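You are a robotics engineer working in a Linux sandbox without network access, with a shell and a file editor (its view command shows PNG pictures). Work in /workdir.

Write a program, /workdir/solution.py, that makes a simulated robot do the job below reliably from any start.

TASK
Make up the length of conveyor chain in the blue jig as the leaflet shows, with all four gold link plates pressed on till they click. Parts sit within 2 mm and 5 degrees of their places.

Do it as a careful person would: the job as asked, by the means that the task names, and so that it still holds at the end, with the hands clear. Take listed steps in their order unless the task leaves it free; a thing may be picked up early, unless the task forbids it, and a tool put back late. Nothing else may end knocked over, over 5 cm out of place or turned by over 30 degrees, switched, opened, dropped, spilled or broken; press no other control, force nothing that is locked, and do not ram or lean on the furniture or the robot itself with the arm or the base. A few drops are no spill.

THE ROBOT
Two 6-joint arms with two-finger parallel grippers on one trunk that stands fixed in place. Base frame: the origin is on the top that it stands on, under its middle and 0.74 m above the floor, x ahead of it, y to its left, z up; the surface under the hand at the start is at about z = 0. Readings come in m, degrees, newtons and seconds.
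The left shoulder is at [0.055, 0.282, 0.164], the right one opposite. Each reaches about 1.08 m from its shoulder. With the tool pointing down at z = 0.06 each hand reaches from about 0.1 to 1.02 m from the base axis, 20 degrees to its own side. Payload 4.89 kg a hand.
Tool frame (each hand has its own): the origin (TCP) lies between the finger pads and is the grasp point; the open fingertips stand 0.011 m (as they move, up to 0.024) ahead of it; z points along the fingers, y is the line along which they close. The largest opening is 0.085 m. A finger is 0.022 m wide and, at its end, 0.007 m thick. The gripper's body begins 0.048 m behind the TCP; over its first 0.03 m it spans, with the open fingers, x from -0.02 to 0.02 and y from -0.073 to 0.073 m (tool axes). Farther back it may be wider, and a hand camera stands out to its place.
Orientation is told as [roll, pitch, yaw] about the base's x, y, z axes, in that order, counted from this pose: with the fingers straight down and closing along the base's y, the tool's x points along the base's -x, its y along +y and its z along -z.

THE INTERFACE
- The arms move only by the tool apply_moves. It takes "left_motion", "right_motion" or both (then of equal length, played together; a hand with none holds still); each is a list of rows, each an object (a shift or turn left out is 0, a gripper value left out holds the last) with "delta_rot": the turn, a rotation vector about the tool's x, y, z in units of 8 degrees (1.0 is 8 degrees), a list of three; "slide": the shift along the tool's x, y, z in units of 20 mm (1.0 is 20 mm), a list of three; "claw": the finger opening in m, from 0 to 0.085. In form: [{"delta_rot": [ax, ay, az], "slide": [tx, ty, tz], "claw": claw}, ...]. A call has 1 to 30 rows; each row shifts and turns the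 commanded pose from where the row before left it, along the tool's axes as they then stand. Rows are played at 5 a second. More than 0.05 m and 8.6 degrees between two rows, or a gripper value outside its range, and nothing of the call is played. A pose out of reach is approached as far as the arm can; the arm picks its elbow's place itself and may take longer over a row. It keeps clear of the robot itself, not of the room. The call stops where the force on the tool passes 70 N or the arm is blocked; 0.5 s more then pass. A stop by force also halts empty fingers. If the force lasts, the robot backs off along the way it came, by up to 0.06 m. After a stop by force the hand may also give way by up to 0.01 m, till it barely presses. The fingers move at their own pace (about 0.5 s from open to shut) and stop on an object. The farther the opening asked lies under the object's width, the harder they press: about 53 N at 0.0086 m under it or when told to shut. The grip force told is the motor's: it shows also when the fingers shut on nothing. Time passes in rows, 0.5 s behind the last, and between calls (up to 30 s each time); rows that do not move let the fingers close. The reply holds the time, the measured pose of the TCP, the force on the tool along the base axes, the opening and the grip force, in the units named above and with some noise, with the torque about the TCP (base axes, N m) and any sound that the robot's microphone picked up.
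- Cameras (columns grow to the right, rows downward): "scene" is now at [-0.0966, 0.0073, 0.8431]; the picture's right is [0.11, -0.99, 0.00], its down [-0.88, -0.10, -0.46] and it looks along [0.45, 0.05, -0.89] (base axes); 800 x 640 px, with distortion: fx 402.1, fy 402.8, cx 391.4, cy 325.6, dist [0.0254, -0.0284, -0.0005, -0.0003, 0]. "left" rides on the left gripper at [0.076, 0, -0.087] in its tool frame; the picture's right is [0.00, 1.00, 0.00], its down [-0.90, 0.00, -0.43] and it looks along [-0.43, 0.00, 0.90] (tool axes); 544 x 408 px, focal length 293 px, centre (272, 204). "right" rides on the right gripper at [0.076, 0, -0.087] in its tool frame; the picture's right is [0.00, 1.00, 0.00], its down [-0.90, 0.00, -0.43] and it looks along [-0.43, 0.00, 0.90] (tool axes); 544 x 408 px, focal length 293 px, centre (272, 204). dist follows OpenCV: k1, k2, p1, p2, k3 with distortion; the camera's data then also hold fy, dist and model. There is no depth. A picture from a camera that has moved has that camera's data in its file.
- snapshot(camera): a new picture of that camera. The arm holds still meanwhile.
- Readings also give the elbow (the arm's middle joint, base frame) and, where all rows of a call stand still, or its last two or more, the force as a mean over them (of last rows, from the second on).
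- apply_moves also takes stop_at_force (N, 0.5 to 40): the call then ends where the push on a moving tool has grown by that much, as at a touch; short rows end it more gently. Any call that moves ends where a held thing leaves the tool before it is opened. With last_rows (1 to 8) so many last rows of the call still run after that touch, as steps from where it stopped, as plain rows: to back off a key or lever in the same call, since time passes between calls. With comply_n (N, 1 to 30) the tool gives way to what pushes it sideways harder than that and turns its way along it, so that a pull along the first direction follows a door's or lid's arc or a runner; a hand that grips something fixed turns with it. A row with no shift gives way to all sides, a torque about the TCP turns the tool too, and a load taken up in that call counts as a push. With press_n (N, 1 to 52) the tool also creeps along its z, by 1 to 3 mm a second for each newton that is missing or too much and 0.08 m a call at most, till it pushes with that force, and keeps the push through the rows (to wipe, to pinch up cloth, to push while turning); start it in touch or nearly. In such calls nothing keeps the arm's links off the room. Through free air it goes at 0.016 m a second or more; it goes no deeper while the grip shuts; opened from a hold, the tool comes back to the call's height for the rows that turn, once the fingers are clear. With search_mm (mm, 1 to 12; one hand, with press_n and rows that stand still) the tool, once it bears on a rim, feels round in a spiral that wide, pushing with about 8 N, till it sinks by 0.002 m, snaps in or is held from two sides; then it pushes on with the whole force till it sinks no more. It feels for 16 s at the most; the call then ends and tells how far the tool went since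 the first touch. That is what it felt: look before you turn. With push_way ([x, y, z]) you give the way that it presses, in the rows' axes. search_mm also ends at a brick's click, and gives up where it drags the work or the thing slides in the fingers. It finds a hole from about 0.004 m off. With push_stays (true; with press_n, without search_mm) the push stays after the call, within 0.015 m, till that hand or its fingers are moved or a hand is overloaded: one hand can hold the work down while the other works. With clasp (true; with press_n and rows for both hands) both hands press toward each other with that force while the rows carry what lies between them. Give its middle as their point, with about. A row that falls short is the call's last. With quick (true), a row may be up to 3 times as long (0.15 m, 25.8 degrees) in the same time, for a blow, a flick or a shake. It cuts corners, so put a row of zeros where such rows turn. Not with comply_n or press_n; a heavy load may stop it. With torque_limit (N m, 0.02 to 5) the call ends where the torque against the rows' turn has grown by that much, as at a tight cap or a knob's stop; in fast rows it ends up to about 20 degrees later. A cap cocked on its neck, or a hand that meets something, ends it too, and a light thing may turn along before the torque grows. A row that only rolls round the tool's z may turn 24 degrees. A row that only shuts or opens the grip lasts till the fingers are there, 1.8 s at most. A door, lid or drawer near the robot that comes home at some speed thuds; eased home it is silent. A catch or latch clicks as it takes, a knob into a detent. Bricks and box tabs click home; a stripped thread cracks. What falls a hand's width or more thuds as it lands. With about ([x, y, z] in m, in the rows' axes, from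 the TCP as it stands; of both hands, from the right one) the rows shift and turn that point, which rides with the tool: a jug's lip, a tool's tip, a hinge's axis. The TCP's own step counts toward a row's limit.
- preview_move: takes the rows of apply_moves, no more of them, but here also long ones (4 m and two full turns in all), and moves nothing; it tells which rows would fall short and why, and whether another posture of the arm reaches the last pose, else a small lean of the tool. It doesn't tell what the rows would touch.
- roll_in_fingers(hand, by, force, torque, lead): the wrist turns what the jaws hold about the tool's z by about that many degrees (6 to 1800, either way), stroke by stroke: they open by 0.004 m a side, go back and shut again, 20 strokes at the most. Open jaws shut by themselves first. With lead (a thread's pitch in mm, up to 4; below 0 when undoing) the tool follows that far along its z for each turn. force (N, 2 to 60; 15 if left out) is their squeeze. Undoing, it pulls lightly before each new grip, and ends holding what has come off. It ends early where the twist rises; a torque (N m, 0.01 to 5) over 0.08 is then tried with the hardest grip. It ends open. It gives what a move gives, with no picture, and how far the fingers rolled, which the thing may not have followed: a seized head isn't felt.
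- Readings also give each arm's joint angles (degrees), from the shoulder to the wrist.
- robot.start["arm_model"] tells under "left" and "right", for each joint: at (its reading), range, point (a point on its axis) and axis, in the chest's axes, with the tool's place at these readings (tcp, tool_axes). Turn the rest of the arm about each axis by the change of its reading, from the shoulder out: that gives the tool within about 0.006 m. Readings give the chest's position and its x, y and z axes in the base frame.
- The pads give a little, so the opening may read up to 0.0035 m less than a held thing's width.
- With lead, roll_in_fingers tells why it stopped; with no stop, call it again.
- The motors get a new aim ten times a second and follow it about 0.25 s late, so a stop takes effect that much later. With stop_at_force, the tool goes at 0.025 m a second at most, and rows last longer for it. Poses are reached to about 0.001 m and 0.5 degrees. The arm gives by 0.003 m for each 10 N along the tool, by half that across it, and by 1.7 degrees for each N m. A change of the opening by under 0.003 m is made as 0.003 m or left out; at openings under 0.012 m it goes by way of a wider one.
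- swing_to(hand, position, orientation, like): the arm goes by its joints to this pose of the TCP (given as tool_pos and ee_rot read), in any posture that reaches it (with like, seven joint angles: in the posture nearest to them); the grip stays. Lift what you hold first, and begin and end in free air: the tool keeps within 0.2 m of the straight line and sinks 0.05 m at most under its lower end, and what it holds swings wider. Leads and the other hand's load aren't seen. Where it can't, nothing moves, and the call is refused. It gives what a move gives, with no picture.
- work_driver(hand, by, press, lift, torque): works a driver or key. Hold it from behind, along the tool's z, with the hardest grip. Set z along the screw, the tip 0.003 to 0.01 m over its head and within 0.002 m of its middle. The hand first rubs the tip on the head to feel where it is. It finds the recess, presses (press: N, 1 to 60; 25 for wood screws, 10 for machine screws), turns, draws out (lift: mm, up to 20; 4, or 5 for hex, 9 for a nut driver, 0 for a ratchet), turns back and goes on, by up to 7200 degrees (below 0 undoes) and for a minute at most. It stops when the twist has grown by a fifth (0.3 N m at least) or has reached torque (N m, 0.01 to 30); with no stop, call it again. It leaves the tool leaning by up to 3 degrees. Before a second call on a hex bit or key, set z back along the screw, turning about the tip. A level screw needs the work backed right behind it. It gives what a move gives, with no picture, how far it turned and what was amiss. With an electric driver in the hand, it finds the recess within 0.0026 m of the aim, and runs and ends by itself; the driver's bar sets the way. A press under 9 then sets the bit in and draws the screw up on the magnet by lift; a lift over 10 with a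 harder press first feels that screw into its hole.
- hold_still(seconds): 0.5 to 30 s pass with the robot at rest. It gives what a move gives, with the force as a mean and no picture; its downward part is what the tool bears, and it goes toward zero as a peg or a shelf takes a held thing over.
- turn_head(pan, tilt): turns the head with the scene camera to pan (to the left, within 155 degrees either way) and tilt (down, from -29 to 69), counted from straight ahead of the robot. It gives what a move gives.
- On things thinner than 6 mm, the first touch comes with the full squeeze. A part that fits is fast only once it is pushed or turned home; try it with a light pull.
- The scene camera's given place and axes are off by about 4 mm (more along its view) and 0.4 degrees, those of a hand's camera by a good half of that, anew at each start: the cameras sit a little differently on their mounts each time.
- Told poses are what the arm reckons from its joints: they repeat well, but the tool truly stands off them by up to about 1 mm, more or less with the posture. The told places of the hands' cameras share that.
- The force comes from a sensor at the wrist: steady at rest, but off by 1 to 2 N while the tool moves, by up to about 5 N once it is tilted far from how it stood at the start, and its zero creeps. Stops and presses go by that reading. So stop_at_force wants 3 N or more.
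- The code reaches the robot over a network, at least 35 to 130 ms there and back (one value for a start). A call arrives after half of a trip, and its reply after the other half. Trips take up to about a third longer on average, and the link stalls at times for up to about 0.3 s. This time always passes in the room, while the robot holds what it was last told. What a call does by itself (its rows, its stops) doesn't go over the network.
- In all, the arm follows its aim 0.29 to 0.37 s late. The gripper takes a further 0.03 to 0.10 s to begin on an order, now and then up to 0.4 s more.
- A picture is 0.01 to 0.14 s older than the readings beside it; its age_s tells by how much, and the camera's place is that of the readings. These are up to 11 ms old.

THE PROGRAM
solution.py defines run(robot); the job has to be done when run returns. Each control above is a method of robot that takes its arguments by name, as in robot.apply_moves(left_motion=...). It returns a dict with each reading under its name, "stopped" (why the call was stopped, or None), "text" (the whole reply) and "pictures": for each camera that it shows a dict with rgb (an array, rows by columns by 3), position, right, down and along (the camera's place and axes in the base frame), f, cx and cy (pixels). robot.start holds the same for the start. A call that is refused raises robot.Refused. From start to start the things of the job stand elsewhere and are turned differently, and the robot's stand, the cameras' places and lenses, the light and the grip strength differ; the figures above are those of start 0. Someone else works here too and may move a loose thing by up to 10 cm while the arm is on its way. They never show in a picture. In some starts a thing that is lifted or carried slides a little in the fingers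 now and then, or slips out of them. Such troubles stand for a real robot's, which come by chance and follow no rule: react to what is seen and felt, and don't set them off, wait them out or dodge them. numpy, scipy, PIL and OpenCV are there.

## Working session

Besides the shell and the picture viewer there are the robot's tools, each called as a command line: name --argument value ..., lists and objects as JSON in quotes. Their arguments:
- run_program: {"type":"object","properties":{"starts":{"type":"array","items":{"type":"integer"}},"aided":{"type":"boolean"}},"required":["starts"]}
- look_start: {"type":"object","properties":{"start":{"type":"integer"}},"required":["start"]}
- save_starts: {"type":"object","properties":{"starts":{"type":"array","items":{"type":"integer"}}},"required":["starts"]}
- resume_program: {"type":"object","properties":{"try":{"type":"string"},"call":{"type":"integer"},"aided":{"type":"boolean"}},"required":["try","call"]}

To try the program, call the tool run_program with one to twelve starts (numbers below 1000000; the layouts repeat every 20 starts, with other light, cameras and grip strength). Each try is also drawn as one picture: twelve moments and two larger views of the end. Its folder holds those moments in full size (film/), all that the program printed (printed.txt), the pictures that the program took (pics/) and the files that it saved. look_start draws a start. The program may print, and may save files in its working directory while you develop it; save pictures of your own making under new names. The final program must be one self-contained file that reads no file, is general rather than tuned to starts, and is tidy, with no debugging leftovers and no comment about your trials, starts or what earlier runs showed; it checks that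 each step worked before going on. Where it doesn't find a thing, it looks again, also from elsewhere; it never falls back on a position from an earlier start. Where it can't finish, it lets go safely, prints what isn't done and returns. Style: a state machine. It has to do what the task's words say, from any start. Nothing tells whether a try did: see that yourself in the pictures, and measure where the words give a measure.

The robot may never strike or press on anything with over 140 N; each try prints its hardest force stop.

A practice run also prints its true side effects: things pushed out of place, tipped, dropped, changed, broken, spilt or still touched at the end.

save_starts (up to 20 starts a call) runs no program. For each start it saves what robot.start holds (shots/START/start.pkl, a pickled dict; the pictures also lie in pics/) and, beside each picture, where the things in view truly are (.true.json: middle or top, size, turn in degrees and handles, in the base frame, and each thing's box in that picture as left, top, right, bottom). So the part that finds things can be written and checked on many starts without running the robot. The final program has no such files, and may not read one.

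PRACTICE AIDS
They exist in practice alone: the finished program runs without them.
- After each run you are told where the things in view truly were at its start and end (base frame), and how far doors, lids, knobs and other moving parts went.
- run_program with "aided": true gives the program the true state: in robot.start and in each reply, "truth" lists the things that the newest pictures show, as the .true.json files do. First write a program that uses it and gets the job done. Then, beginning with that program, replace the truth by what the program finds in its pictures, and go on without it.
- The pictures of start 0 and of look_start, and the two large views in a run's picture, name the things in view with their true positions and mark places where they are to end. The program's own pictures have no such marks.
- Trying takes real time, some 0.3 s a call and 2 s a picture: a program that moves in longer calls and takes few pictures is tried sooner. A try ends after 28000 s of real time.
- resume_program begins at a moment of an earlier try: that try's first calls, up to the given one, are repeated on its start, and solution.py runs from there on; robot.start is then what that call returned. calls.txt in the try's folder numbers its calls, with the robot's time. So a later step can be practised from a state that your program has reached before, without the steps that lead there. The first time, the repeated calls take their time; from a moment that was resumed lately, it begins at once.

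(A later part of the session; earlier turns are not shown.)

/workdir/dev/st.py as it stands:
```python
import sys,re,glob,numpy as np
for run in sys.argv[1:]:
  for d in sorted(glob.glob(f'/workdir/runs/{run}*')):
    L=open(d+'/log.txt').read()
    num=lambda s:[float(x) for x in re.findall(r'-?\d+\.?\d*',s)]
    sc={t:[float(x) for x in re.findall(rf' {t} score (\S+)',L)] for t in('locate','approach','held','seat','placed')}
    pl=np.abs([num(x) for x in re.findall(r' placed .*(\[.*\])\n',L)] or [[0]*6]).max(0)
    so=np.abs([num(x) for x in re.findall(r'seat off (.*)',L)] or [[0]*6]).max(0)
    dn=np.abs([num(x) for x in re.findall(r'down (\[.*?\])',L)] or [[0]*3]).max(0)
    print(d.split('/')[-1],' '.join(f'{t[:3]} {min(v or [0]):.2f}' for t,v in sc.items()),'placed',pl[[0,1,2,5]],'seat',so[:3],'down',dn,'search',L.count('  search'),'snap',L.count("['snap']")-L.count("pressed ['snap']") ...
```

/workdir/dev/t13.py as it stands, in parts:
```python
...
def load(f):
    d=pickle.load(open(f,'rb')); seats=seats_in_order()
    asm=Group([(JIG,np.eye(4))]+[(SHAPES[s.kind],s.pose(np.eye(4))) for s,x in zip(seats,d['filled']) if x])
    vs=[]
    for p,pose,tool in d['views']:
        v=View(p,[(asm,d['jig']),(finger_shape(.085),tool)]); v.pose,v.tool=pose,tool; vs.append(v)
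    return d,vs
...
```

run_program --starts '[118,119,120,121,122,123]'

```text
start 118: the program ran to its end; ended at 892 s after 536 calls; force stops 0; side effects: none; picture: runs/043_start118/film.png
truly, at the start (base frame, m): roller link middle [0.394, 0.225, 0.014], turned 130.0 degrees; roller link middle [0.13, 0.262, 0.014], turned -162.0 degrees; roller link middle [0.255, 0.295, 0.014], turned -92.0 degrees; roller link middle [0.12, 0.04, 0.014], turned -100.0 degrees; roller link middle [0.339, 0.334, 0.014], turned -3.0 degrees; carrier link middle [0.199, -0.122, 0.02], turned 64.0 degrees; pin link middle [0.224, -0.266, 0.02], turned -4.0 degrees; carrier link middle [0.193, -0.345, 0.02], turned 164.0 degrees; pin link middle [0.501, -0.338, 0.02], turned 73.0 degrees; link plate middle [0.485, 0.069, 0.016], turned -7.0 degrees; link plate middle [0.478, 0.012, 0.016], turned -7.0 degrees; link plate middle [0.471, -0.046, 0.016], turned -7.0 degrees; link plate middle [0.463, -0.103, 0.016], turned -7.0 degrees; leaflet middle [0.666, 0.011, 0.133], turned -87.0 degrees; plate rest middle [0.474, -0.017, 0.007], turned -97.0 degrees
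truly, at the end (base frame, m): roller link middle [0.31, 0.067, 0.03], turned 90.0 degrees; roller link middle [0.31, -0.123, 0.03], turned 90.0 degrees; roller link middle [0.31, -0.06, 0.03], turned -90.0 degrees; roller link middle [0.31, 0.003, 0.03], turned -90.0 degrees; roller link middle [0.31, -0.187, 0.03], turned -90.0 degrees; carrier link middle [0.333, 0.035, 0.032], turned -90.0 degrees; pin link middle [0.31, -0.028, 0.032], turned 90.0 degrees; carrier link middle [0.333, -0.092, 0.032], turned -90.0 degrees; pin link middle [0.31, -0.155, 0.032], turned 90.0 degrees; link plate middle [0.31, -0.155, 0.047], turned -90.0 degrees; link plate middle [0.31, 0.035, 0.047], turned 90.0 degrees; link plate middle [0.31, -0.092, 0.047], turned 90.0 degrees; link plate middle [0.31, -0.028, 0.047], turned 90.0 degrees
carrier link 1: it met something on the way down
LOST at [311.7  35.1  75.9] 139.3
pin link 2: stopped in row 7 (left hand): the held thing left the tool; the commanded pose is now th
LOST at [ 324.3 -169.2  105.8] 274.2
pin link 2: no hand has room to take it
pin link 2: it does not lie where it seemed to
pin link 2: set down, to be taken anew
link plate 2: stopped in row 4 (right hand): the held thing left the tool; the commanded pose is now
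LOST at [471.  -47.2  88. ] 732.1
The chain is made up, with all four plates clicked on.

start 119: the program ran to its end; ended at 723 s after 444 calls; force stops 0; side effects: none; picture: runs/043_start119/film.png
truly, at the start (base frame, m): roller link middle [0.197, -0.01, 0.014], turned 15.0 degrees; roller link middle [0.355, 0.18, 0.014], turned -154.0 degrees; roller link middle [0.376, 0.346, 0.014], turned 106.0 degrees; roller link middle [0.575, 0.259, 0.014], turned -132.0 degrees; roller link middle [0.419, 0.238, 0.014], turned 180.0 degrees; carrier link middle [0.287, -0.315, 0.02], turned -122.0 degrees; pin link middle [0.484, -0.311, 0.02], turned -13.0 degrees; carrier link middle [0.398, -0.384, 0.02], turned -11.0 degrees; pin link middle [0.476, -0.226, 0.02], turned -180.0 degrees; link plate middle [0.471, 0.062, 0.016], turned 7.0 degrees; link plate middle [0.478, 0.004, 0.016], turned 7.0 degrees; link plate middle [0.484, -0.053, 0.016], turned 7.0 degrees; link plate middle [0.491, -0.111, 0.016], turned 7.0 degrees; leaflet middle [0.661, -0.073, 0.133], turned -86.0 degrees; plate rest middle [0.481, -0.025, 0.007], turned -83.0 degrees
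truly, at the end (base frame, m): roller link middle [0.311, 0.004, 0.03], turned 91.0 degrees; roller link middle [0.31, 0.067, 0.03], turned -90.0 degrees; roller link middle [0.31, -0.187, 0.03], turned 89.0 degrees; roller link middle [0.31, -0.123, 0.03], turned -90.0 degrees; roller link middle [0.311, -0.059, 0.03], turned -90.0 degrees; carrier link middle [0.333, 0.035, 0.032], turned -90.0 degrees; pin link middle [0.311, -0.155, 0.032], turned -90.0 degrees; carrier link middle [0.333, -0.091, 0.032], turned -90.0 degrees; pin link middle [0.311, -0.028, 0.032], turned -90.0 degrees; link plate middle [0.31, 0.035, 0.047], turned 90.0 degrees; link plate middle [0.311, -0.027, 0.047], turned 90.0 degrees; link plate middle [0.31, -0.091, 0.047], turned 90.0 degrees; link plate middle [0.311, -0.155, 0.047], turned 90.0 degrees
carrier link 2: it is no longer where it was
The chain is made up, with all four plates clicked on.

start 120: the program ran to its end; ended at 752 s after 437 calls; force stops 0; side effects: none; picture: runs/043_start120/film.png
truly, at the start (base frame, m): roller link middle [0.195, 0.066, 0.014], turned 16.0 degrees; roller link middle [0.217, 0.149, 0.014], turned -173.0 degrees; roller link middle [0.615, 0.288, 0.014], turned 36.0 degrees; roller link middle [0.253, 0.268, 0.014], turned -24.0 degrees; roller link middle [0.347, 0.426, 0.014], turned 41.0 degrees; carrier link middle [0.433, -0.18, 0.02], turned -48.0 degrees; pin link middle [0.118, -0.201, 0.02], turned 69.0 degrees; carrier link middle [0.259, -0.345, 0.02], turned 175.0 degrees; pin link middle [0.185, -0.052, 0.02], turned -65.0 degrees; link plate middle [0.491, 0.15, 0.016], turned -3.0 degrees; link plate middle [0.489, 0.092, 0.016],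 turned -3.0 degrees; link plate middle [0.486, 0.034, 0.016], turned -3.0 degrees; link plate middle [0.483, -0.024, 0.016], turned -3.0 degrees; leaflet middle [0.677, -0.07, 0.133], turned -92.0 degrees; plate rest middle [0.487, 0.063, 0.007], turned -93.0 degrees
truly, at the end (base frame, m): roller link middle [0.311, 0.104, 0.03], turned 90.0 degrees; roller link middle [0.31, 0.167, 0.03], turned -90.0 degrees; roller link middle [0.31, -0.023, 0.03], turned 89.0 degrees; roller link middle [0.31, 0.04, 0.03], turned -90.0 degrees; roller link middle [0.31, -0.087, 0.03], turned 90.0 degrees; carrier link middle [0.333, 0.136, 0.032], turned -90.0 degrees; pin link middle [0.31, -0.055, 0.032], turned 90.0 degrees; carrier link middle [0.333, 0.009, 0.032], turned -90.0 degrees; pin link middle [0.31, 0.072, 0.032], turned -90.0 degrees; link plate middle [0.31, 0.136, 0.047], turned 90.0 degrees; link plate middle [0.31, 0.072, 0.047], turned 90.0 degrees; link plate middle [0.31, -0.055, 0.047], turned 90.0 degrees; link plate middle [0.311, 0.009, 0.047], turned 90.0 degrees
pin link 1: it does not lie where it seemed to
The chain is made up, with all four plates clicked on.

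start 121: the program ran to its end; ended at 678 s after 433 calls; force stops 0; side effects: none; picture: runs/043_start121/film.png
truly, at the start (base frame, m): roller link middle [0.37, 0.408, 0.014], turned 118.0 degrees; roller link middle [0.167, 0.185, 0.014], turned 86.0 degrees; roller link middle [0.172, 0.081, 0.014], turned 139.0 degrees; roller link middle [0.057, 0.242, 0.014], turned -32.0 degrees; roller link middle [0.475, 0.146, 0.014], turned 179.0 degrees; carrier link middle [0.224, -0.318, 0.02], turned -155.0 degrees; pin link middle [0.189, -0.061, 0.02], turned 101.0 degrees; carrier link middle [0.36, -0.378, 0.02], turned -86.0 degrees; pin link middle [0.445, -0.237, 0.02], turned -102.0 degrees; link plate middle [0.456, 0.064, 0.016], turned 7.0 degrees; link plate middle [0.464, 0.007, 0.016], turned 7.0 degrees; link plate middle [0.471, -0.051, 0.016], turned 7.0 degrees; link plate middle [0.478, -0.108, 0.016], turned 7.0 degrees; plate rest middle [0.467, -0.022, 0.007], turned -83.0 degrees; leaflet middle [0.695, 0.122, 0.133], turned -85.0 degrees
truly, at the end (base frame, m): roller link middle [0.31, -0.087, 0.03], turned 89.0 degrees; roller link middle [0.31, 0.167, 0.03], turned 91.0 degrees; roller link middle [0.31, 0.104, 0.03], turned 90.0 degrees; roller link middle [0.311, -0.024, 0.03], turned -90.0 degrees; roller link middle [0.31, 0.04, 0.03], turned 89.0 degrees; carrier link middle [0.333, 0.136, 0.032], turned -90.0 degrees; pin link middle [0.31, 0.072, 0.032], turned 90.0 degrees; carrier link middle [0.333, 0.008, 0.032], turned -90.0 degrees; pin link middle [0.31, -0.055, 0.032], turned -90.0 degrees; link plate middle [0.31, 0.136, 0.047], turned 90.0 degrees; link plate middle [0.31, 0.072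, 0.047], turned 90.0 degrees; link plate middle [0.311, 0.008, 0.047], turned 90.0 degrees; link plate middle [0.31, -0.055, 0.047], turned 90.0 degrees
The chain is made up, with all four plates clicked on.

start 122: the program ran to its end; ended at 735 s after 443 calls; force stops 0; side effects: none; picture: runs/043_start122/film.png
truly, at the start (base frame, m): roller link middle [0.524, 0.293, 0.014], turned -9.0 degrees; roller link middle [0.144, -0.082, 0.014], turned 171.0 degrees; roller link middle [0.238, 0.055, 0.014], turned 126.0 degrees; roller link middle [0.314, 0.3, 0.014], turned 158.0 degrees; roller link middle [0.488, 0.169, 0.014], turned 61.0 degrees; carrier link middle [0.375, -0.268, 0.02], turned 94.0 degrees; pin link middle [0.459, -0.299, 0.02], turned 86.0 degrees; carrier link middle [0.322, -0.401, 0.02], turned 60.0 degrees; pin link middle [0.244, -0.132, 0.02], turned 77.0 degrees; link plate middle [0.443, 0.04, 0.016], turned 2.0 degrees; link plate middle [0.445, -0.018, 0.016], turned 2.0 degrees; link plate middle [0.447, -0.076, 0.016], turned 2.0 degrees; link plate middle [0.449, -0.134, 0.016], turned 2.0 degrees; leaflet middle [0.647, -0.054, 0.133], turned -92.0 degrees; plate rest middle [0.446, -0.047, 0.007], turned -88.0 degrees
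truly, at the end (base frame, m): roller link middle [0.31, -0.187, 0.03], turned -92.0 degrees; roller link middle [0.31, 0.003, 0.03], turned 90.0 degrees; roller link middle [0.31, 0.067, 0.03], turned 90.0 degrees; roller link middle [0.311, -0.124, 0.03], turned 90.0 degrees; roller link middle [0.31, -0.061, 0.03], turned 89.0 degrees; carrier link middle [0.333, 0.035, 0.032], turned -90.0 degrees; pin link middle [0.311, -0.156, 0.032], turned 90.0 degrees; carrier link middle [0.333, -0.092, 0.032], turned -90.0 degrees; pin link middle [0.31, -0.029, 0.032], turned 90.0 degrees; link plate middle [0.31, 0.035, 0.047], turned -90.0 degrees; link plate middle [0.31, -0.029, 0.047], turned -90.0 degrees; link plate middle [0.311, -0.092, 0.047], turned -90.0 degrees; link plate middle [0.311, -0.156, 0.047], turned -90.0 degrees
pin link 2: it does not lie where it seemed to
The chain is made up, with all four plates clicked on.

start 123: the program ran to its end; ended at 900 s after 537 calls; force stops 0; side effects: none; picture: runs/043_start123/film.png
truly, at the start (base frame, m): roller link middle [0.265, 0.327, 0.014], turned 100.0 degrees; roller link middle [0.357, 0.274, 0.014], turned 31.0 degrees; roller link middle [0.308, 0.198, 0.014], turned -177.0 degrees; roller link middle [0.217, 0.003, 0.014], turned -162.0 degrees; roller link middle [0.451, 0.219, 0.014], turned 51.0 degrees; carrier link middle [0.508, -0.455, 0.02], turned 42.0 degrees; pin link middle [0.172, -0.284, 0.02], turned -62.0 degrees; carrier link middle [0.299, -0.318, 0.02], turned -137.0 degrees; pin link middle [0.419, -0.369, 0.02], turned 176.0 degrees; link plate middle [0.451, 0.127, 0.016], turned 8.0 degrees; link plate middle [0.459, 0.07, 0.016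], turned 8.0 degrees; link plate middle [0.467, 0.012, 0.016], turned 8.0 degrees; link plate middle [0.474, -0.045, 0.016], turned 8.0 degrees; leaflet middle [0.662, -0.024, 0.133], turned -99.0 degrees; plate rest middle [0.463, 0.041, 0.007], turned -82.0 degrees
truly, at the end (base frame, m): roller link middle [0.31, -0.187, 0.03], turned 89.0 degrees; roller link middle [0.31, -0.124, 0.03], turned -89.0 degrees; roller link middle [0.31, 0.004, 0.03], turned 90.0 degrees; roller link middle [0.31, 0.067, 0.03], turned -89.0 degrees; roller link middle [0.31, -0.06, 0.03], turned -91.0 degrees; carrier link middle [0.333, -0.092, 0.032], turned -90.0 degrees; pin link middle [0.311, -0.028, 0.032], turned -90.0 degrees; carrier link middle [0.333, 0.036, 0.032], turned -90.0 degrees; pin link middle [0.311, -0.156, 0.032], turned -90.0 degrees; link plate middle [0.311, -0.155, 0.047], turned 90.0 degrees; link plate middle [0.31, 0.036, 0.047], turned 90.0 degrees; link plate middle [0.31, -0.028, 0.047], turned 90.0 degrees; link plate middle [0.31, -0.092, 0.047], turned 90.0 degrees
carrier link 2: stopped in row 22 (right hand): the held thing left the tool; the commanded pose is
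LOST at [ 419.6 -182.3  106.4] 200.9
pin link 1: stopped in row 8 (left hand): the held thing left the tool; the commanded pose is now th
LOST at [301.7 -65.2 107.2] 292.7
pin link 1: there is no room to set it down
pin link 1: set down, to be taken anew
roller link 4: stopped in row 8 (left hand): the held thing left the tool; the commanded pose is now
LOST at [393.2 123.5  90. ] 597.2
The chain is made up, with all four plates clicked on.
```

```bash
cd /workdir; python dev/st.py 043; python dev/st.py 041; grep -n -B12 -A12 "carrier link 1: it met" runs/043_start118/log.txt; grep -n -B10 -A14 "no room to set" runs/043_start123/log.txt
```

```text
043_start118 loc 0.21 app 0.75 hel 0.72 sea 0.67 pla 0.60 placed [0.64 0.65 0.38 0.44] seat [0.68 0.42 0.68] down [0.63 0.69 1.83] search 0 snap 4 press [36, 34, 30, 32]
043_start119 loc 0.80 app 0.02 hel 0.71 sea 0.67 pla 0.65 placed [0.86 0.45 0.4  0.45] seat [0.42 0.3  0.42] down [0.83 0.65 3.64] search 2 snap 4 press [36, 36, 23, 24]
043_start120 loc 0.21 app 0.78 hel 0.61 sea 0.60 pla 0.51 placed [0.51 0.43 0.33 0.59] seat [0.61 0.55 0.64] down [0.53 0.74 1.06] search 0 snap 4 press [27, 21, 37, 28]
043_start121 loc 0.82 app 0.83 hel 0.72 sea 0.68 pla 0.63 placed [0.57 0.41 0.5  0.3 ] seat [0.74 0.33 0.96] down [0.72 0.66 2.05] search 0 snap 4 press [39, 39, 30, 21]
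043_start122 loc 0.14 app 0.80 hel 0.72 sea 0.70 pla 0.69 placed [0.47 0.56 0.49 0.5 ] seat [0.69 0.51 0.47] down [1.18 0.59 3.55] search 1 snap 4 press [38, 28, 34, 30]
043_start123 loc 0.30 app 0.71 hel 0.68 sea 0.62 pla 0.58 placed [0.55 0.69 0.35 0.39] seat [0.37 0.49 0.53] down [0.64 0.77 1.47] search 0 snap 4 press [35, 28, 22, 20]
041_start106 loc 0.80 app 0.83 hel 0.74 sea 0.73 pla 0.64 placed [0.39 0.51 0.4  0.32] seat [0.55 0.78 0.53] down [0.7  0.62 1.9 ] search 0 snap 4 press [28, 22, 28, 24]
041_start107 loc 0.79 app 0.77 hel 0.66 sea 0.60 pla 0.62 placed [0.83 0.51 0.45 0.44] seat [0.58 0.57 1.07] down [0.63 0.73 2.59] search 1 snap 4 press [40, 32, 37, 29]
041_start108 loc 0.81 app 0.11 hel 0.73 sea 0.64 pla 0.67 placed [0.4  0.42 0.52 0.46] seat [0.78 0.35 0.74] down [0.88 0.75 1.7 ] search 0 snap 4 press [37, 38, 36, 20]
041_start109 loc 0.77 app 0.83 hel 0.69 sea 0.70 pla 0.64 placed [0.55 0.77 0.52 0.38] seat [0.61 0.66 0.55] down [0.61 0.53 1.3 ] search 0 snap 4 press [27, 37, 29, 23]
041_start110 loc 0.76 app 0.74 hel 0.67 sea 0.64 pla 0.63 placed [0.44 0.5  0.47 0.32] seat [0.42 0.53 0.9 ] down [0.76 0.67 2.35] search 0 snap 4 press [35, 27, 31, 22]
041_start111 loc 0.26 app 0.24 hel 0.73 sea 0.70 pla 0.66 placed [0.45 0.45 0.4  0.29] seat [0.42 0.41 0.71] down [0.72 0.61 2.23] search 0 snap 4 press [30, 36, 40, 34]
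041_start112 loc 0.81 app 0.84 hel 0.77 sea 0.76 pla 0.71 placed [0.56 0.46 0.44 0.48] seat [0.59 0.42 0.44] down [0.66 0.73 3.49] search 1 snap 4 press [30, 28, 36, 20]
041_start113 loc 0.26 app 0.76 hel 0.67 sea 0.64 pla 0.63 placed [0.91 0.66 0.3  0.26] seat [0.61 0.54 0.66] down [0.91 0.76 3.14] search 1 snap 4 press [36, 21, 53, 31, 29]
041_start114 loc 0.80 app 0.81 hel 0.75 sea 0.72 pla 0.70 placed [0.41 0.45 0.3  0.44] seat [0.41 0.73 0.54] down [0.77 0.73 1.72] search 0 snap 4 press [20, 28, 39, 23]
041_start115 loc 0.79 app 0.78 hel 0.68 sea 0.62 pla 0.61 placed [0.46 0.55 0.49 0.52] seat [0.95 0.56 0.58] down [0.78 0.84 2.16] search 0 snap 4 press [35, 29, 39, 23]
041_start116 loc 0.85 app 0.81 hel 0.74 sea 0.65 pla 0.72 placed [0.72 0.83 0.32 0.38] seat [0.45 0.43 0.65] down [1.01 0.98 1.22] search 0 snap 4 press [23, 23, 24, 24]
041_start117 loc 0.79 app 0.81 hel 0.71 sea 0.64 pla 0.66 placed [0.45 0.74 0.3  0.38] seat [0.45 0.49 0.68] down [1.08 0.79 2.23] search 0 snap 4 press [33, 32, 29, 30]
15-  #7 jig score 0.88 n 347 at [310.5  -60.49  -0.24] yaw -90.1 tilt 0.1 [-0.11 -0.05  0.11  0.11 -0.01  0.02]
16-  #8 jig score 0.90 n 324 at [310.47 -60.64  -0.4 ] yaw -90.1 tilt 0.1 [ 0.03 -0.08 -0.05 -0.15 -0.05 -0.02]
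17-  #9 jig score 0.90 n 309 at [310.43 -60.48  -0.79] yaw -90.1 tilt 0.3 [-0.12 -0.11 -0.44 -0.28  0.04  0.01]
18-  #10 jig score 0.88 n 335 at [310.82 -60.39  -0.2 ] yaw -90.1 tilt 0.4 [-0.21  0.27  0.15  0.41 -0.07  0.03]
19-[109.7] locate carrier link 1
20-  #11 locate score 0.93 n 172 at [ 220.68 -132.77   -0.3 ] yaw 63.7 tilt 0.0 
21-  grip 0.1 right 0.0413 0 None
22-  #12 approach score 0.92 n 209 at [ 220.69 -133.02   -0.26] yaw 63.7 tilt 0.1 [-0.22 -0.12  0.04 -0.06  0.02 -0.02]
23-  gripped 0.0417 47.6 [-0.22  0.14 -0.47  0.04 -0.16  0.2 ]
24-  #13 held score 0.84 n 171 at [311.42  34.9   63.85] yaw -90.2 tilt 0.5 [ 0.08 -0.03 -0.46 -0.3   0.05  0.07]
25-  #14 seat score 0.93 n 262 at [310.46 -60.55  -0.33] yaw -90.1 tilt 0.0 
26-  seat off [-0.06 -0.04 -0.01 -0.02 -0.02 -0.02]
27:carrier link 1: it met something on the way down
28-LOST at [311.7  35.1  75.9] 139.3
29-[142.6] survey carrier link 1
30-[('lin', 481, 71, 0), ('lin', 458, -103, 0), ('lin', 472, 13, 0), ('lin', 467, -44, 0), ('rol', 335, 339, 0), ('rol', 390, 229, 0), ('rol', 251, 299, 0), ('rol', 125, 267, 0), ('rol', 116, 46, 0), ('car', 186, -339, 0), ('pin', 217, -265, 0), ('pin', 493, -335, 0), ('car', 325, 38, np.float64(-2.3746488206138725)), ('car', 312, 35, -1.5)]
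31-[153.6] locate carrier link 1
32-  #15 locate score 0.21 n 50 at [312.9   36.68  -0.32] yaw -89.6 tilt 0.0 
33-  #16 search score 0.84 n 191 at [311.08  35.07  11.28] yaw -90.2 tilt 0.2 
34-  #17 search score 0.84 n 191 at [311.08  35.07  11.28] yaw -90.2 tilt 0.2 
35-  #18 seat score 0.91 n 313 at [310.35 -60.63  -0.45] yaw -90.1 tilt 0.1 
36-  seat off [-0.   -0.23 -0.32 -0.06 -0.14  0.03]
37-  #19 placed score 0.82 n 212 at [310.97  35.05  11.6 ] yaw -90.2 tilt 0.1 [-0.41  0.45  0.2   0.04 -0.02 -0.14]
38-[173.3] locate carrier link 2
39-  #20 locate score 0.87 n 215 at [ 199.04 -322.68   -0.31] yaw 164.0 tilt 0.0 
60-LOST at [301.7 -65.2 107.2] 292.7
61-[292.7] survey pin link 1
62-[('lin', 475, -34, 0), ('lin', 450, 140, 0), ('lin', 461, 83, 0), ('lin', 467, 24, 0), ('rol', 262, 342, 0), ('rol', 451, 234, 0), ('rol', 217, 13, 0), ('rol', 307, 212, 0), ('rol', 356, 289, 0), ('pin', 417, -358, 0), ('pin', 226, -128, 1), ('pin', 223, -127, np.float64(-1.5983699613064237)), ('pin', 302, -65, -1.5)]
63-[262.3] locate pin link 1
64-  #27 locate score 0.30 n 136 at [ 240.2  -145.34   -0.19] yaw 55.9 tilt 0.0 
65-  #28 search score 0.80 n 153 at [ 227.35 -122.42   12.64] yaw -3.1 tilt 102.0 
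66-  #29 search score 0.80 n 153 at [ 227.35 -122.42   12.64] yaw -3.1 tilt 102.0 
67-  grip 3.2 left 0.0413 38 (array([0.15, 0.19, 0.  ]), 0, 64)
68-  #30 approach score 0.71 n 172 at [ 228.04 -121.16   13.27] yaw -3.0 tilt 102.3 [ 0.62  0.34 -1.39  0.35  0.09 -0.14]
69-  gripped 0.0416 45.7 [-0.12  0.55  0.34 -0.08 -0.17  0.03]
70:pin link 1: there is no room to set it down
71-  landed [-0.36  1.    1.11 -0.01  0.   -0.04] [-1.9 -0.8  2.2]
72-pin link 1: set down, to be taken anew
73-[381.0] locate pin link 1
74-  #31 locate score 0.85 n 139 at [310.73 484.43   0.62] yaw -0.3 tilt 0.0 
75-  grip 0.1 left 0.0413 0 None
76-  #32 approach score 0.87 n 136 at [310.75 484.32   0.53] yaw -0.3 tilt 0.0 [ 0.01 -0.11 -0.09  0.01  0.    0.05]
77-  gripped 0.0416 45.6 [ 0.3  -0.06  0.12 -0.02  0.13  0.  ]
78-  #33 held score 0.79 n 108 at [312.22 -28.07  63.37] yaw -89.7 tilt 0.1 [-0.05  0.45 -0.24 -0.05 -0.05  0.12]
79-  #34 seat score 0.81 n 667 at [310.15 -59.21   0.65] yaw -90.0 tilt 0.1 
80-  seat off [-0.24 -0.24 -0.09  0.05 -0.01  0.01]
81-  mouth [-0.26  0.21  0.02  0.11  0.27] down [-0.1   0.61  0.14] [-0.5  0.1  4.9]
82-  #35 seat score 0.82 n 711 at [310.25 -59.44   0.79] yaw -90.0 tilt 0.1 
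83-  seat off [-0.01 -0.11  0.03  0.01 -0.04 -0.02]
84-  #36 placed score 0.80 n 136 at [310.52 -27.44  13.05] yaw -89.6 tilt 0.0 [-0.22  0.28  0.3   0.01  0.07  0.39]
```

View /workdir/runs/043_start118/film.png

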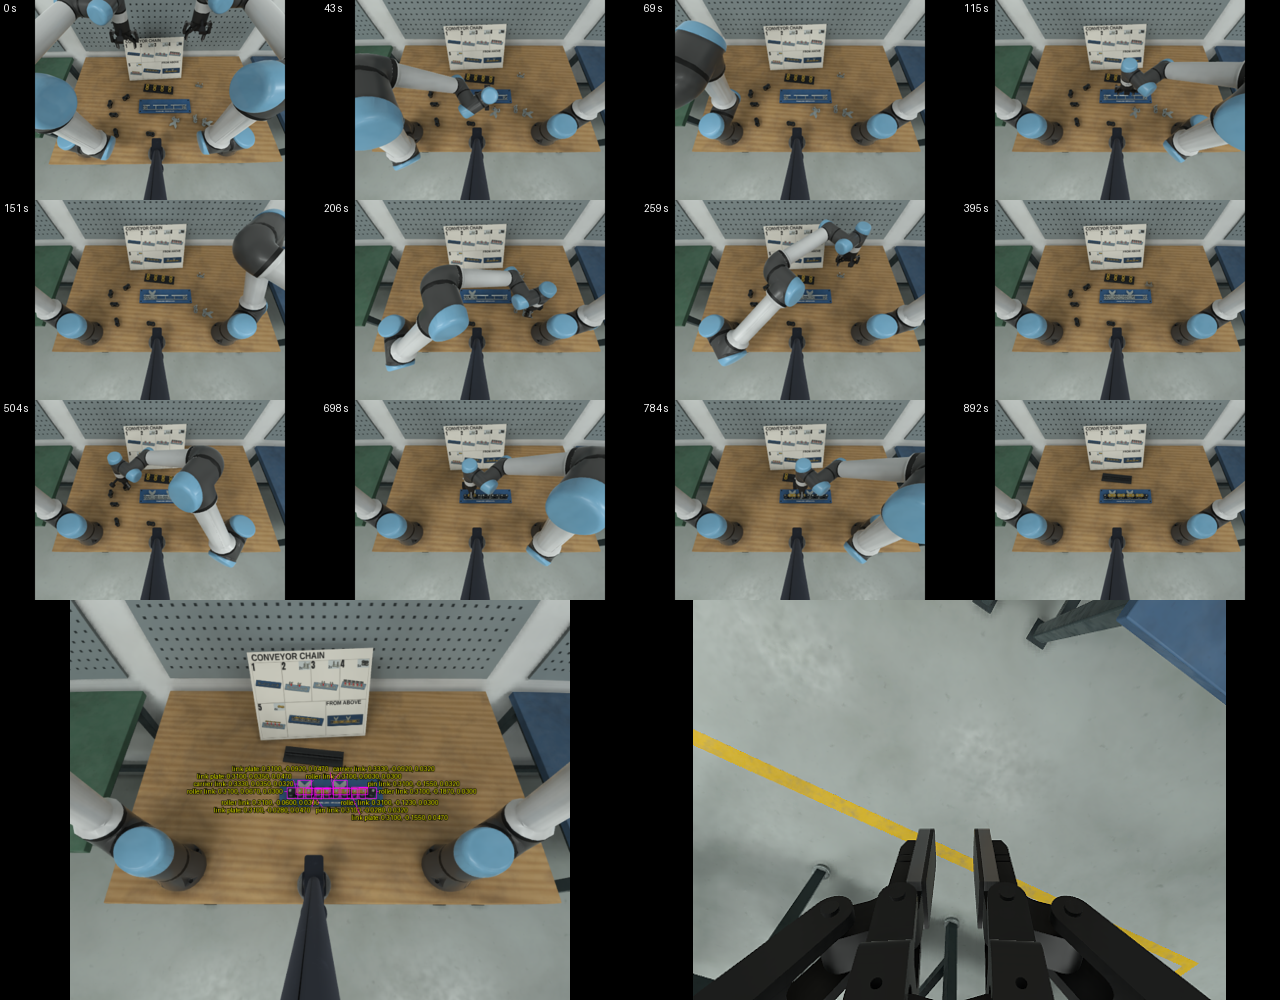

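```bash
cd /workdir; ls shots | head -50; ls shots/0 shots/0/pics; python - <<'P'
import json,glob
d=json.load(open(glob.glob('shots/0/pics/*scene*.true.json')[0]))
print(type(d)); 
for t in (d if isinstance(d,list) else d.values()): print(t)
P
ls runs/043_start118 runs/043_start118/film | head -60 | tr '\n' ' '
```

```text
0
1
10
11
12
13
14
15
16
17
18
19
2
3
4
5
6
7
8
9
shots/0:
pics
start.pkl

shots/0/pics:
000_left.json
000_left.png
000_left.true.json
000_right.json
000_right.png
000_right.true.json
000_scene.json
000_scene.png
000_scene.true.json
<class 'dict'>
0.0
[{'name': 'roller link', 'centre': [0.195, 0.066, 0.014], 'size': [0.057, 0.024, 0.029], 'yaw': 16.0, 'tilt': 0, 'foot_top_z': [0.0, 0.029], 'box': [378, 362, 391, 392]}, {'name': 'roller link', 'centre': [0.217, 0.149, 0.014], 'size': [0.057, 0.024, 0.029], 'yaw': -173.0, 'tilt': 0, 'foot_top_z': [0.0, 0.029], 'box': [342, 349, 355, 378]}, {'name': 'roller link', 'centre': [0.615, 0.288, 0.014], 'size': [0.057, 0.024, 0.029], 'yaw': 36.0, 'tilt': 0, 'foot_top_z': [0.0, 0.029], 'box': [313, 209, 330, 231]}, {'name': 'roller link', 'centre': [0.253, 0.268, 0.014], 'size': [0.057, 0.024, 0.029], 'yaw': -24.0, 'tilt': 0, 'foot_top_z': [0.0, 0.029], 'box': [288, 330, 310, 357]}, {'name': 'roller link', 'centre': [0.347, 0.426, 0.014], 'size': [0.057, 0.024, 0.029], 'yaw': 41.0, 'tilt': 0, 'foot_top_z': [0.0, 0.029], 'box': [233, 289, 253, 313]}, {'name': 'carrier link', 'centre': [0.433, -0.18, 0.02], 'size': [0.057, 0.07, 0.04], 'yaw': -48.0, 'tilt': 0, 'foot_top_z': [0.0, 0.04], 'box': [480, 281, 514, 312]}, {'name': 'pin link', 'centre': [0.118, -0.201, 0.02], 'size': [0.057, 0.025, 0.04], 'yaw': 69.0, 'tilt': 0, 'foot_top_z': [0.0, 0.04], 'box': [494, 417, 523, 437]}, {'name': 'carrier link', 'centre':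 [0.259, -0.345, 0.02], 'size': [0.057, 0.07, 0.04], 'yaw': 175.0, 'tilt': 0, 'foot_top_z': [0.0, 0.04], 'box': [556, 353, 590, 384]}, {'name': 'pin link', 'centre': [0.185, -0.052, 0.02], 'size': [0.057, 0.025, 0.04], 'yaw': -65.0, 'tilt': 0, 'foot_top_z': [0.0, 0.04], 'box': [425, 379, 450, 397]}, {'name': 'link plate', 'centre': [0.491, 0.15, 0.016], 'size': [0.057, 0.024, 0.004], 'yaw': -3.0, 'tilt': 0, 'foot_top_z': [0.014, 0.018], 'box': [359, 252, 371, 272]}, {'name': 'link plate', 'centre': [0.489, 0.092, 0.016], 'size': [0.057, 0.024, 0.004], 'yaw': -3.0, 'tilt': 0, 'foot_top_z': [0.014, 0.018], 'box': [382, 255, 394, 274]}, {'name': 'link plate', 'centre': [0.486, 0.034, 0.016], 'size': [0.057, 0.024, 0.004], 'yaw': -3.0, 'tilt': 0, 'foot_top_z': [0.014, 0.018], 'box': [405, 258, 417, 278]}, {'name': 'link plate', 'centre': [0.483, -0.024, 0.016], 'size': [0.057, 0.024, 0.004], 'yaw': -3.0, 'tilt': 0, 'foot_top_z': [0.014, 0.018], 'box': [429, 260, 440, 280]}, {'name': 'leaflet', 'centre': [0.677, -0.07, 0.133], 'size': [0.42, 0.193, 0.265], 'yaw': -92.0, 'tilt': 0, 'foot_top_z': [0.0, 0.265], 'box': [373, 104, 572, 253]}, {'name': 'plate rest', 'centre': [0.487, 0.063, 0.007], 'size': [0.23, 0.072, 0.014], 'yaw': -93.0, 'tilt': 0, 'foot_top_z': [0.0, 0.014], 'box': [352, 252, 447, 287]}]
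runs/043_start118: calls.txt d001_jig.jpg d002_jig.jpg d003_jig.jpg d004_jig.jpg d005_jig.jpg d006_jig.jpg d007_jig.jpg d008_jig.jpg d009_jig.jpg d010_jig.jpg d011_locate.jpg d012_approach.jpg d013_held.jpg d014_seat.jpg d015_locate.jpg d016_search.jpg d017_search.jpg d018_seat.jpg d019_placed.jpg d020_locate.jpg d021_approach.jpg d022_held.jpg d023_seat.jpg d024_seat.jpg d025_placed.jpg d026_locate.jpg d027_approach.jpg d028_held.jpg d029_seat.jpg d030_seat.jpg d031_placed.jpg d032_locate.jpg d033_approach.jpg d034_locate.jpg d035_search.jpg d036_search.jpg d037_locate.jpg d038_search.jpg d039_search.jpg d040_locate.jpg d041_search.jpg d042_search.jpg d043_approach.jpg d044_locate.jpg d045_approach.jpg d046_held.jpg d047_seat.jpg d048_seat.jpg d049_placed.jpg d050_locate.jpg d051_approach.jpg d052_held.jpg d053_seat.jpg d054_seat.jpg d055_placed.jpg d056_locate.jpg d057_approach.jpg d058_held.jpg 
```

```bash
cd /workdir; python - <<'P'
import json,glob,cv2,numpy as np,os
# leaflets from the end pictures of earlier runs, one per layout
tiles=[]
for s in range(100,120):
    d=sorted(glob.glob(f'runs/*_start{s}'))[-1]
    fs=sorted(glob.glob(d+'/pics/*scene*.png'))
    if not fs: print(s,'none',os.listdir(d)[:5]); continue
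    f=fs[1] if len(fs)>1 else fs[0]
    im=cv2.imread(f); j=json.load(open(f[:-4]+'.json'))
    t=[x for x in list(json.load(open(f'shots/{s%20}/pics/000_scene.true.json')).values())[1] if x['name']=='leaflet'][0]
    c=np.array(t['centre']); R=np.array([j['right'],j['down'],j['along']]); p=R@(c-np.array(j['position']))
    u,v=p[0]/p[2]*j['f']+j['cx'],p[1]/p[2]*j['f']+j['cy']
    im=cv2.copyMakeBorder(im,200,200,200,200,cv2.BORDER_CONSTANT)
    u=int(u)+200;v=int(v)+200
    tile=cv2.resize(im[v-85:v+75,u-115:u+115],None,fx=1.7,fy=1.7,interpolation=cv2.INTER_CUBIC)
    cv2.putText(tile,str(s),(3,15),0,.5,(0,0,255),2)
    tiles.append(tile)
print(len(tiles))
cv2.imwrite('dev/a.png',np.vstack([np.hstack(tiles[i:i+4]) for i in range(0,len(tiles)-3,4)]))
P
```

```text
Traceback (most recent call last):
  File "<stdin>", line 10, in <module>
IndexError: list index out of range
```

View /workdir/dev/a.png

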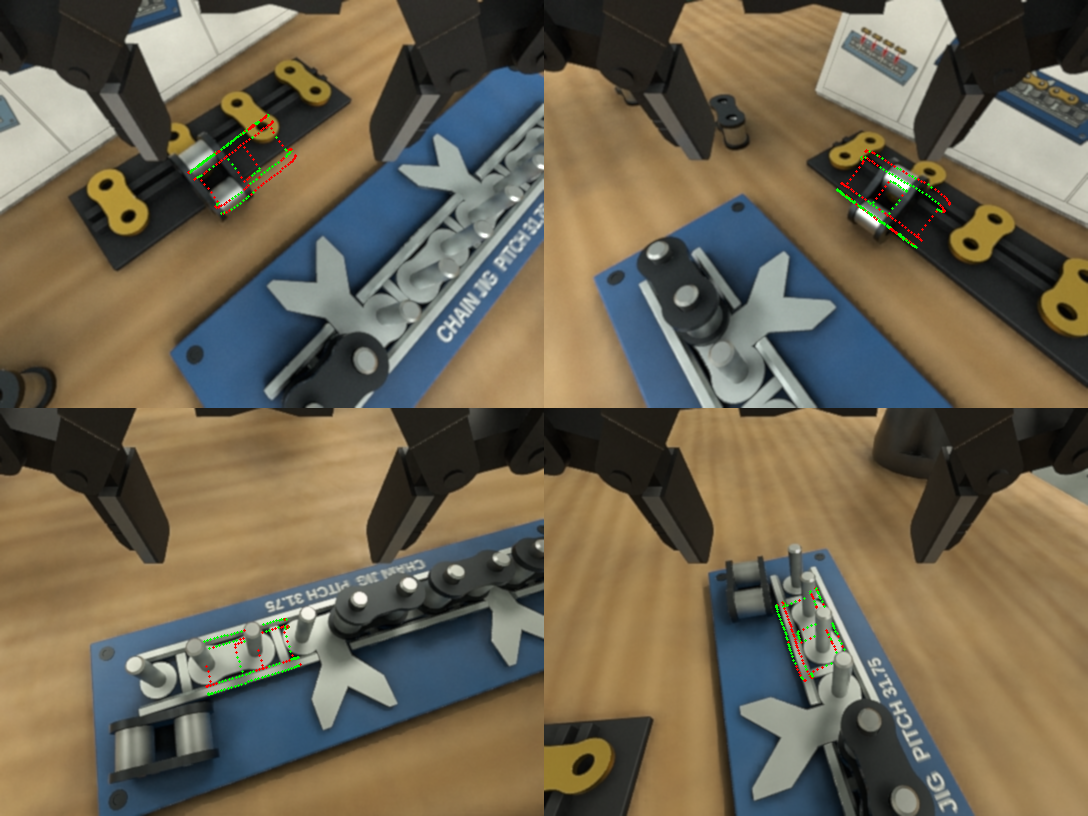

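```bash
cd /workdir; python - <<'P'
import json,glob,cv2,numpy as np,os
tiles=[]
for s in range(100,120):
    d=sorted(glob.glob(f'runs/*_start{s}'))[-1]
    fs=sorted(glob.glob(d+'/pics/*scene*.png'))
    if not fs: print(s,'none',os.listdir(d)[:5]); continue
    f=fs[1] if len(fs)>1 else fs[0]
    im=cv2.imread(f); j=json.load(open(f[:-4]+'.json'))
    ts=[x for g in glob.glob(f'shots/{s%20}/pics/*.true.json') for x in list(json.load(open(g)).values())[1] if x['name']=='leaflet']
    c=np.array(ts[0]['centre'] if ts else [.67,0,.133]); R=np.array([j['right'],j['down'],j['along']]); p=R@(c-np.array(j['position']))
    u,v=p[0]/p[2]*j['f']+j['cx'],p[1]/p[2]*j['f']+j['cy']
    im=cv2.copyMakeBorder(im,200,200,200,200,cv2.BORDER_CONSTANT)
    u=int(u)+200;v=int(v)+200
    tile=cv2.resize(im[v-85:v+75,u-115:u+115],None,fx=1.7,fy=1.7,interpolation=cv2.INTER_CUBIC)
    cv2.putText(tile,str(s),(3,15),0,.5,(0,0,255),2)
    tiles.append(tile)
print(len(tiles))
cv2.imwrite('dev/b.png',np.vstack([np.hstack(tiles[i:i+4]) for i in range(0,len(tiles)-3,4)]))
P
```

```text
20
```

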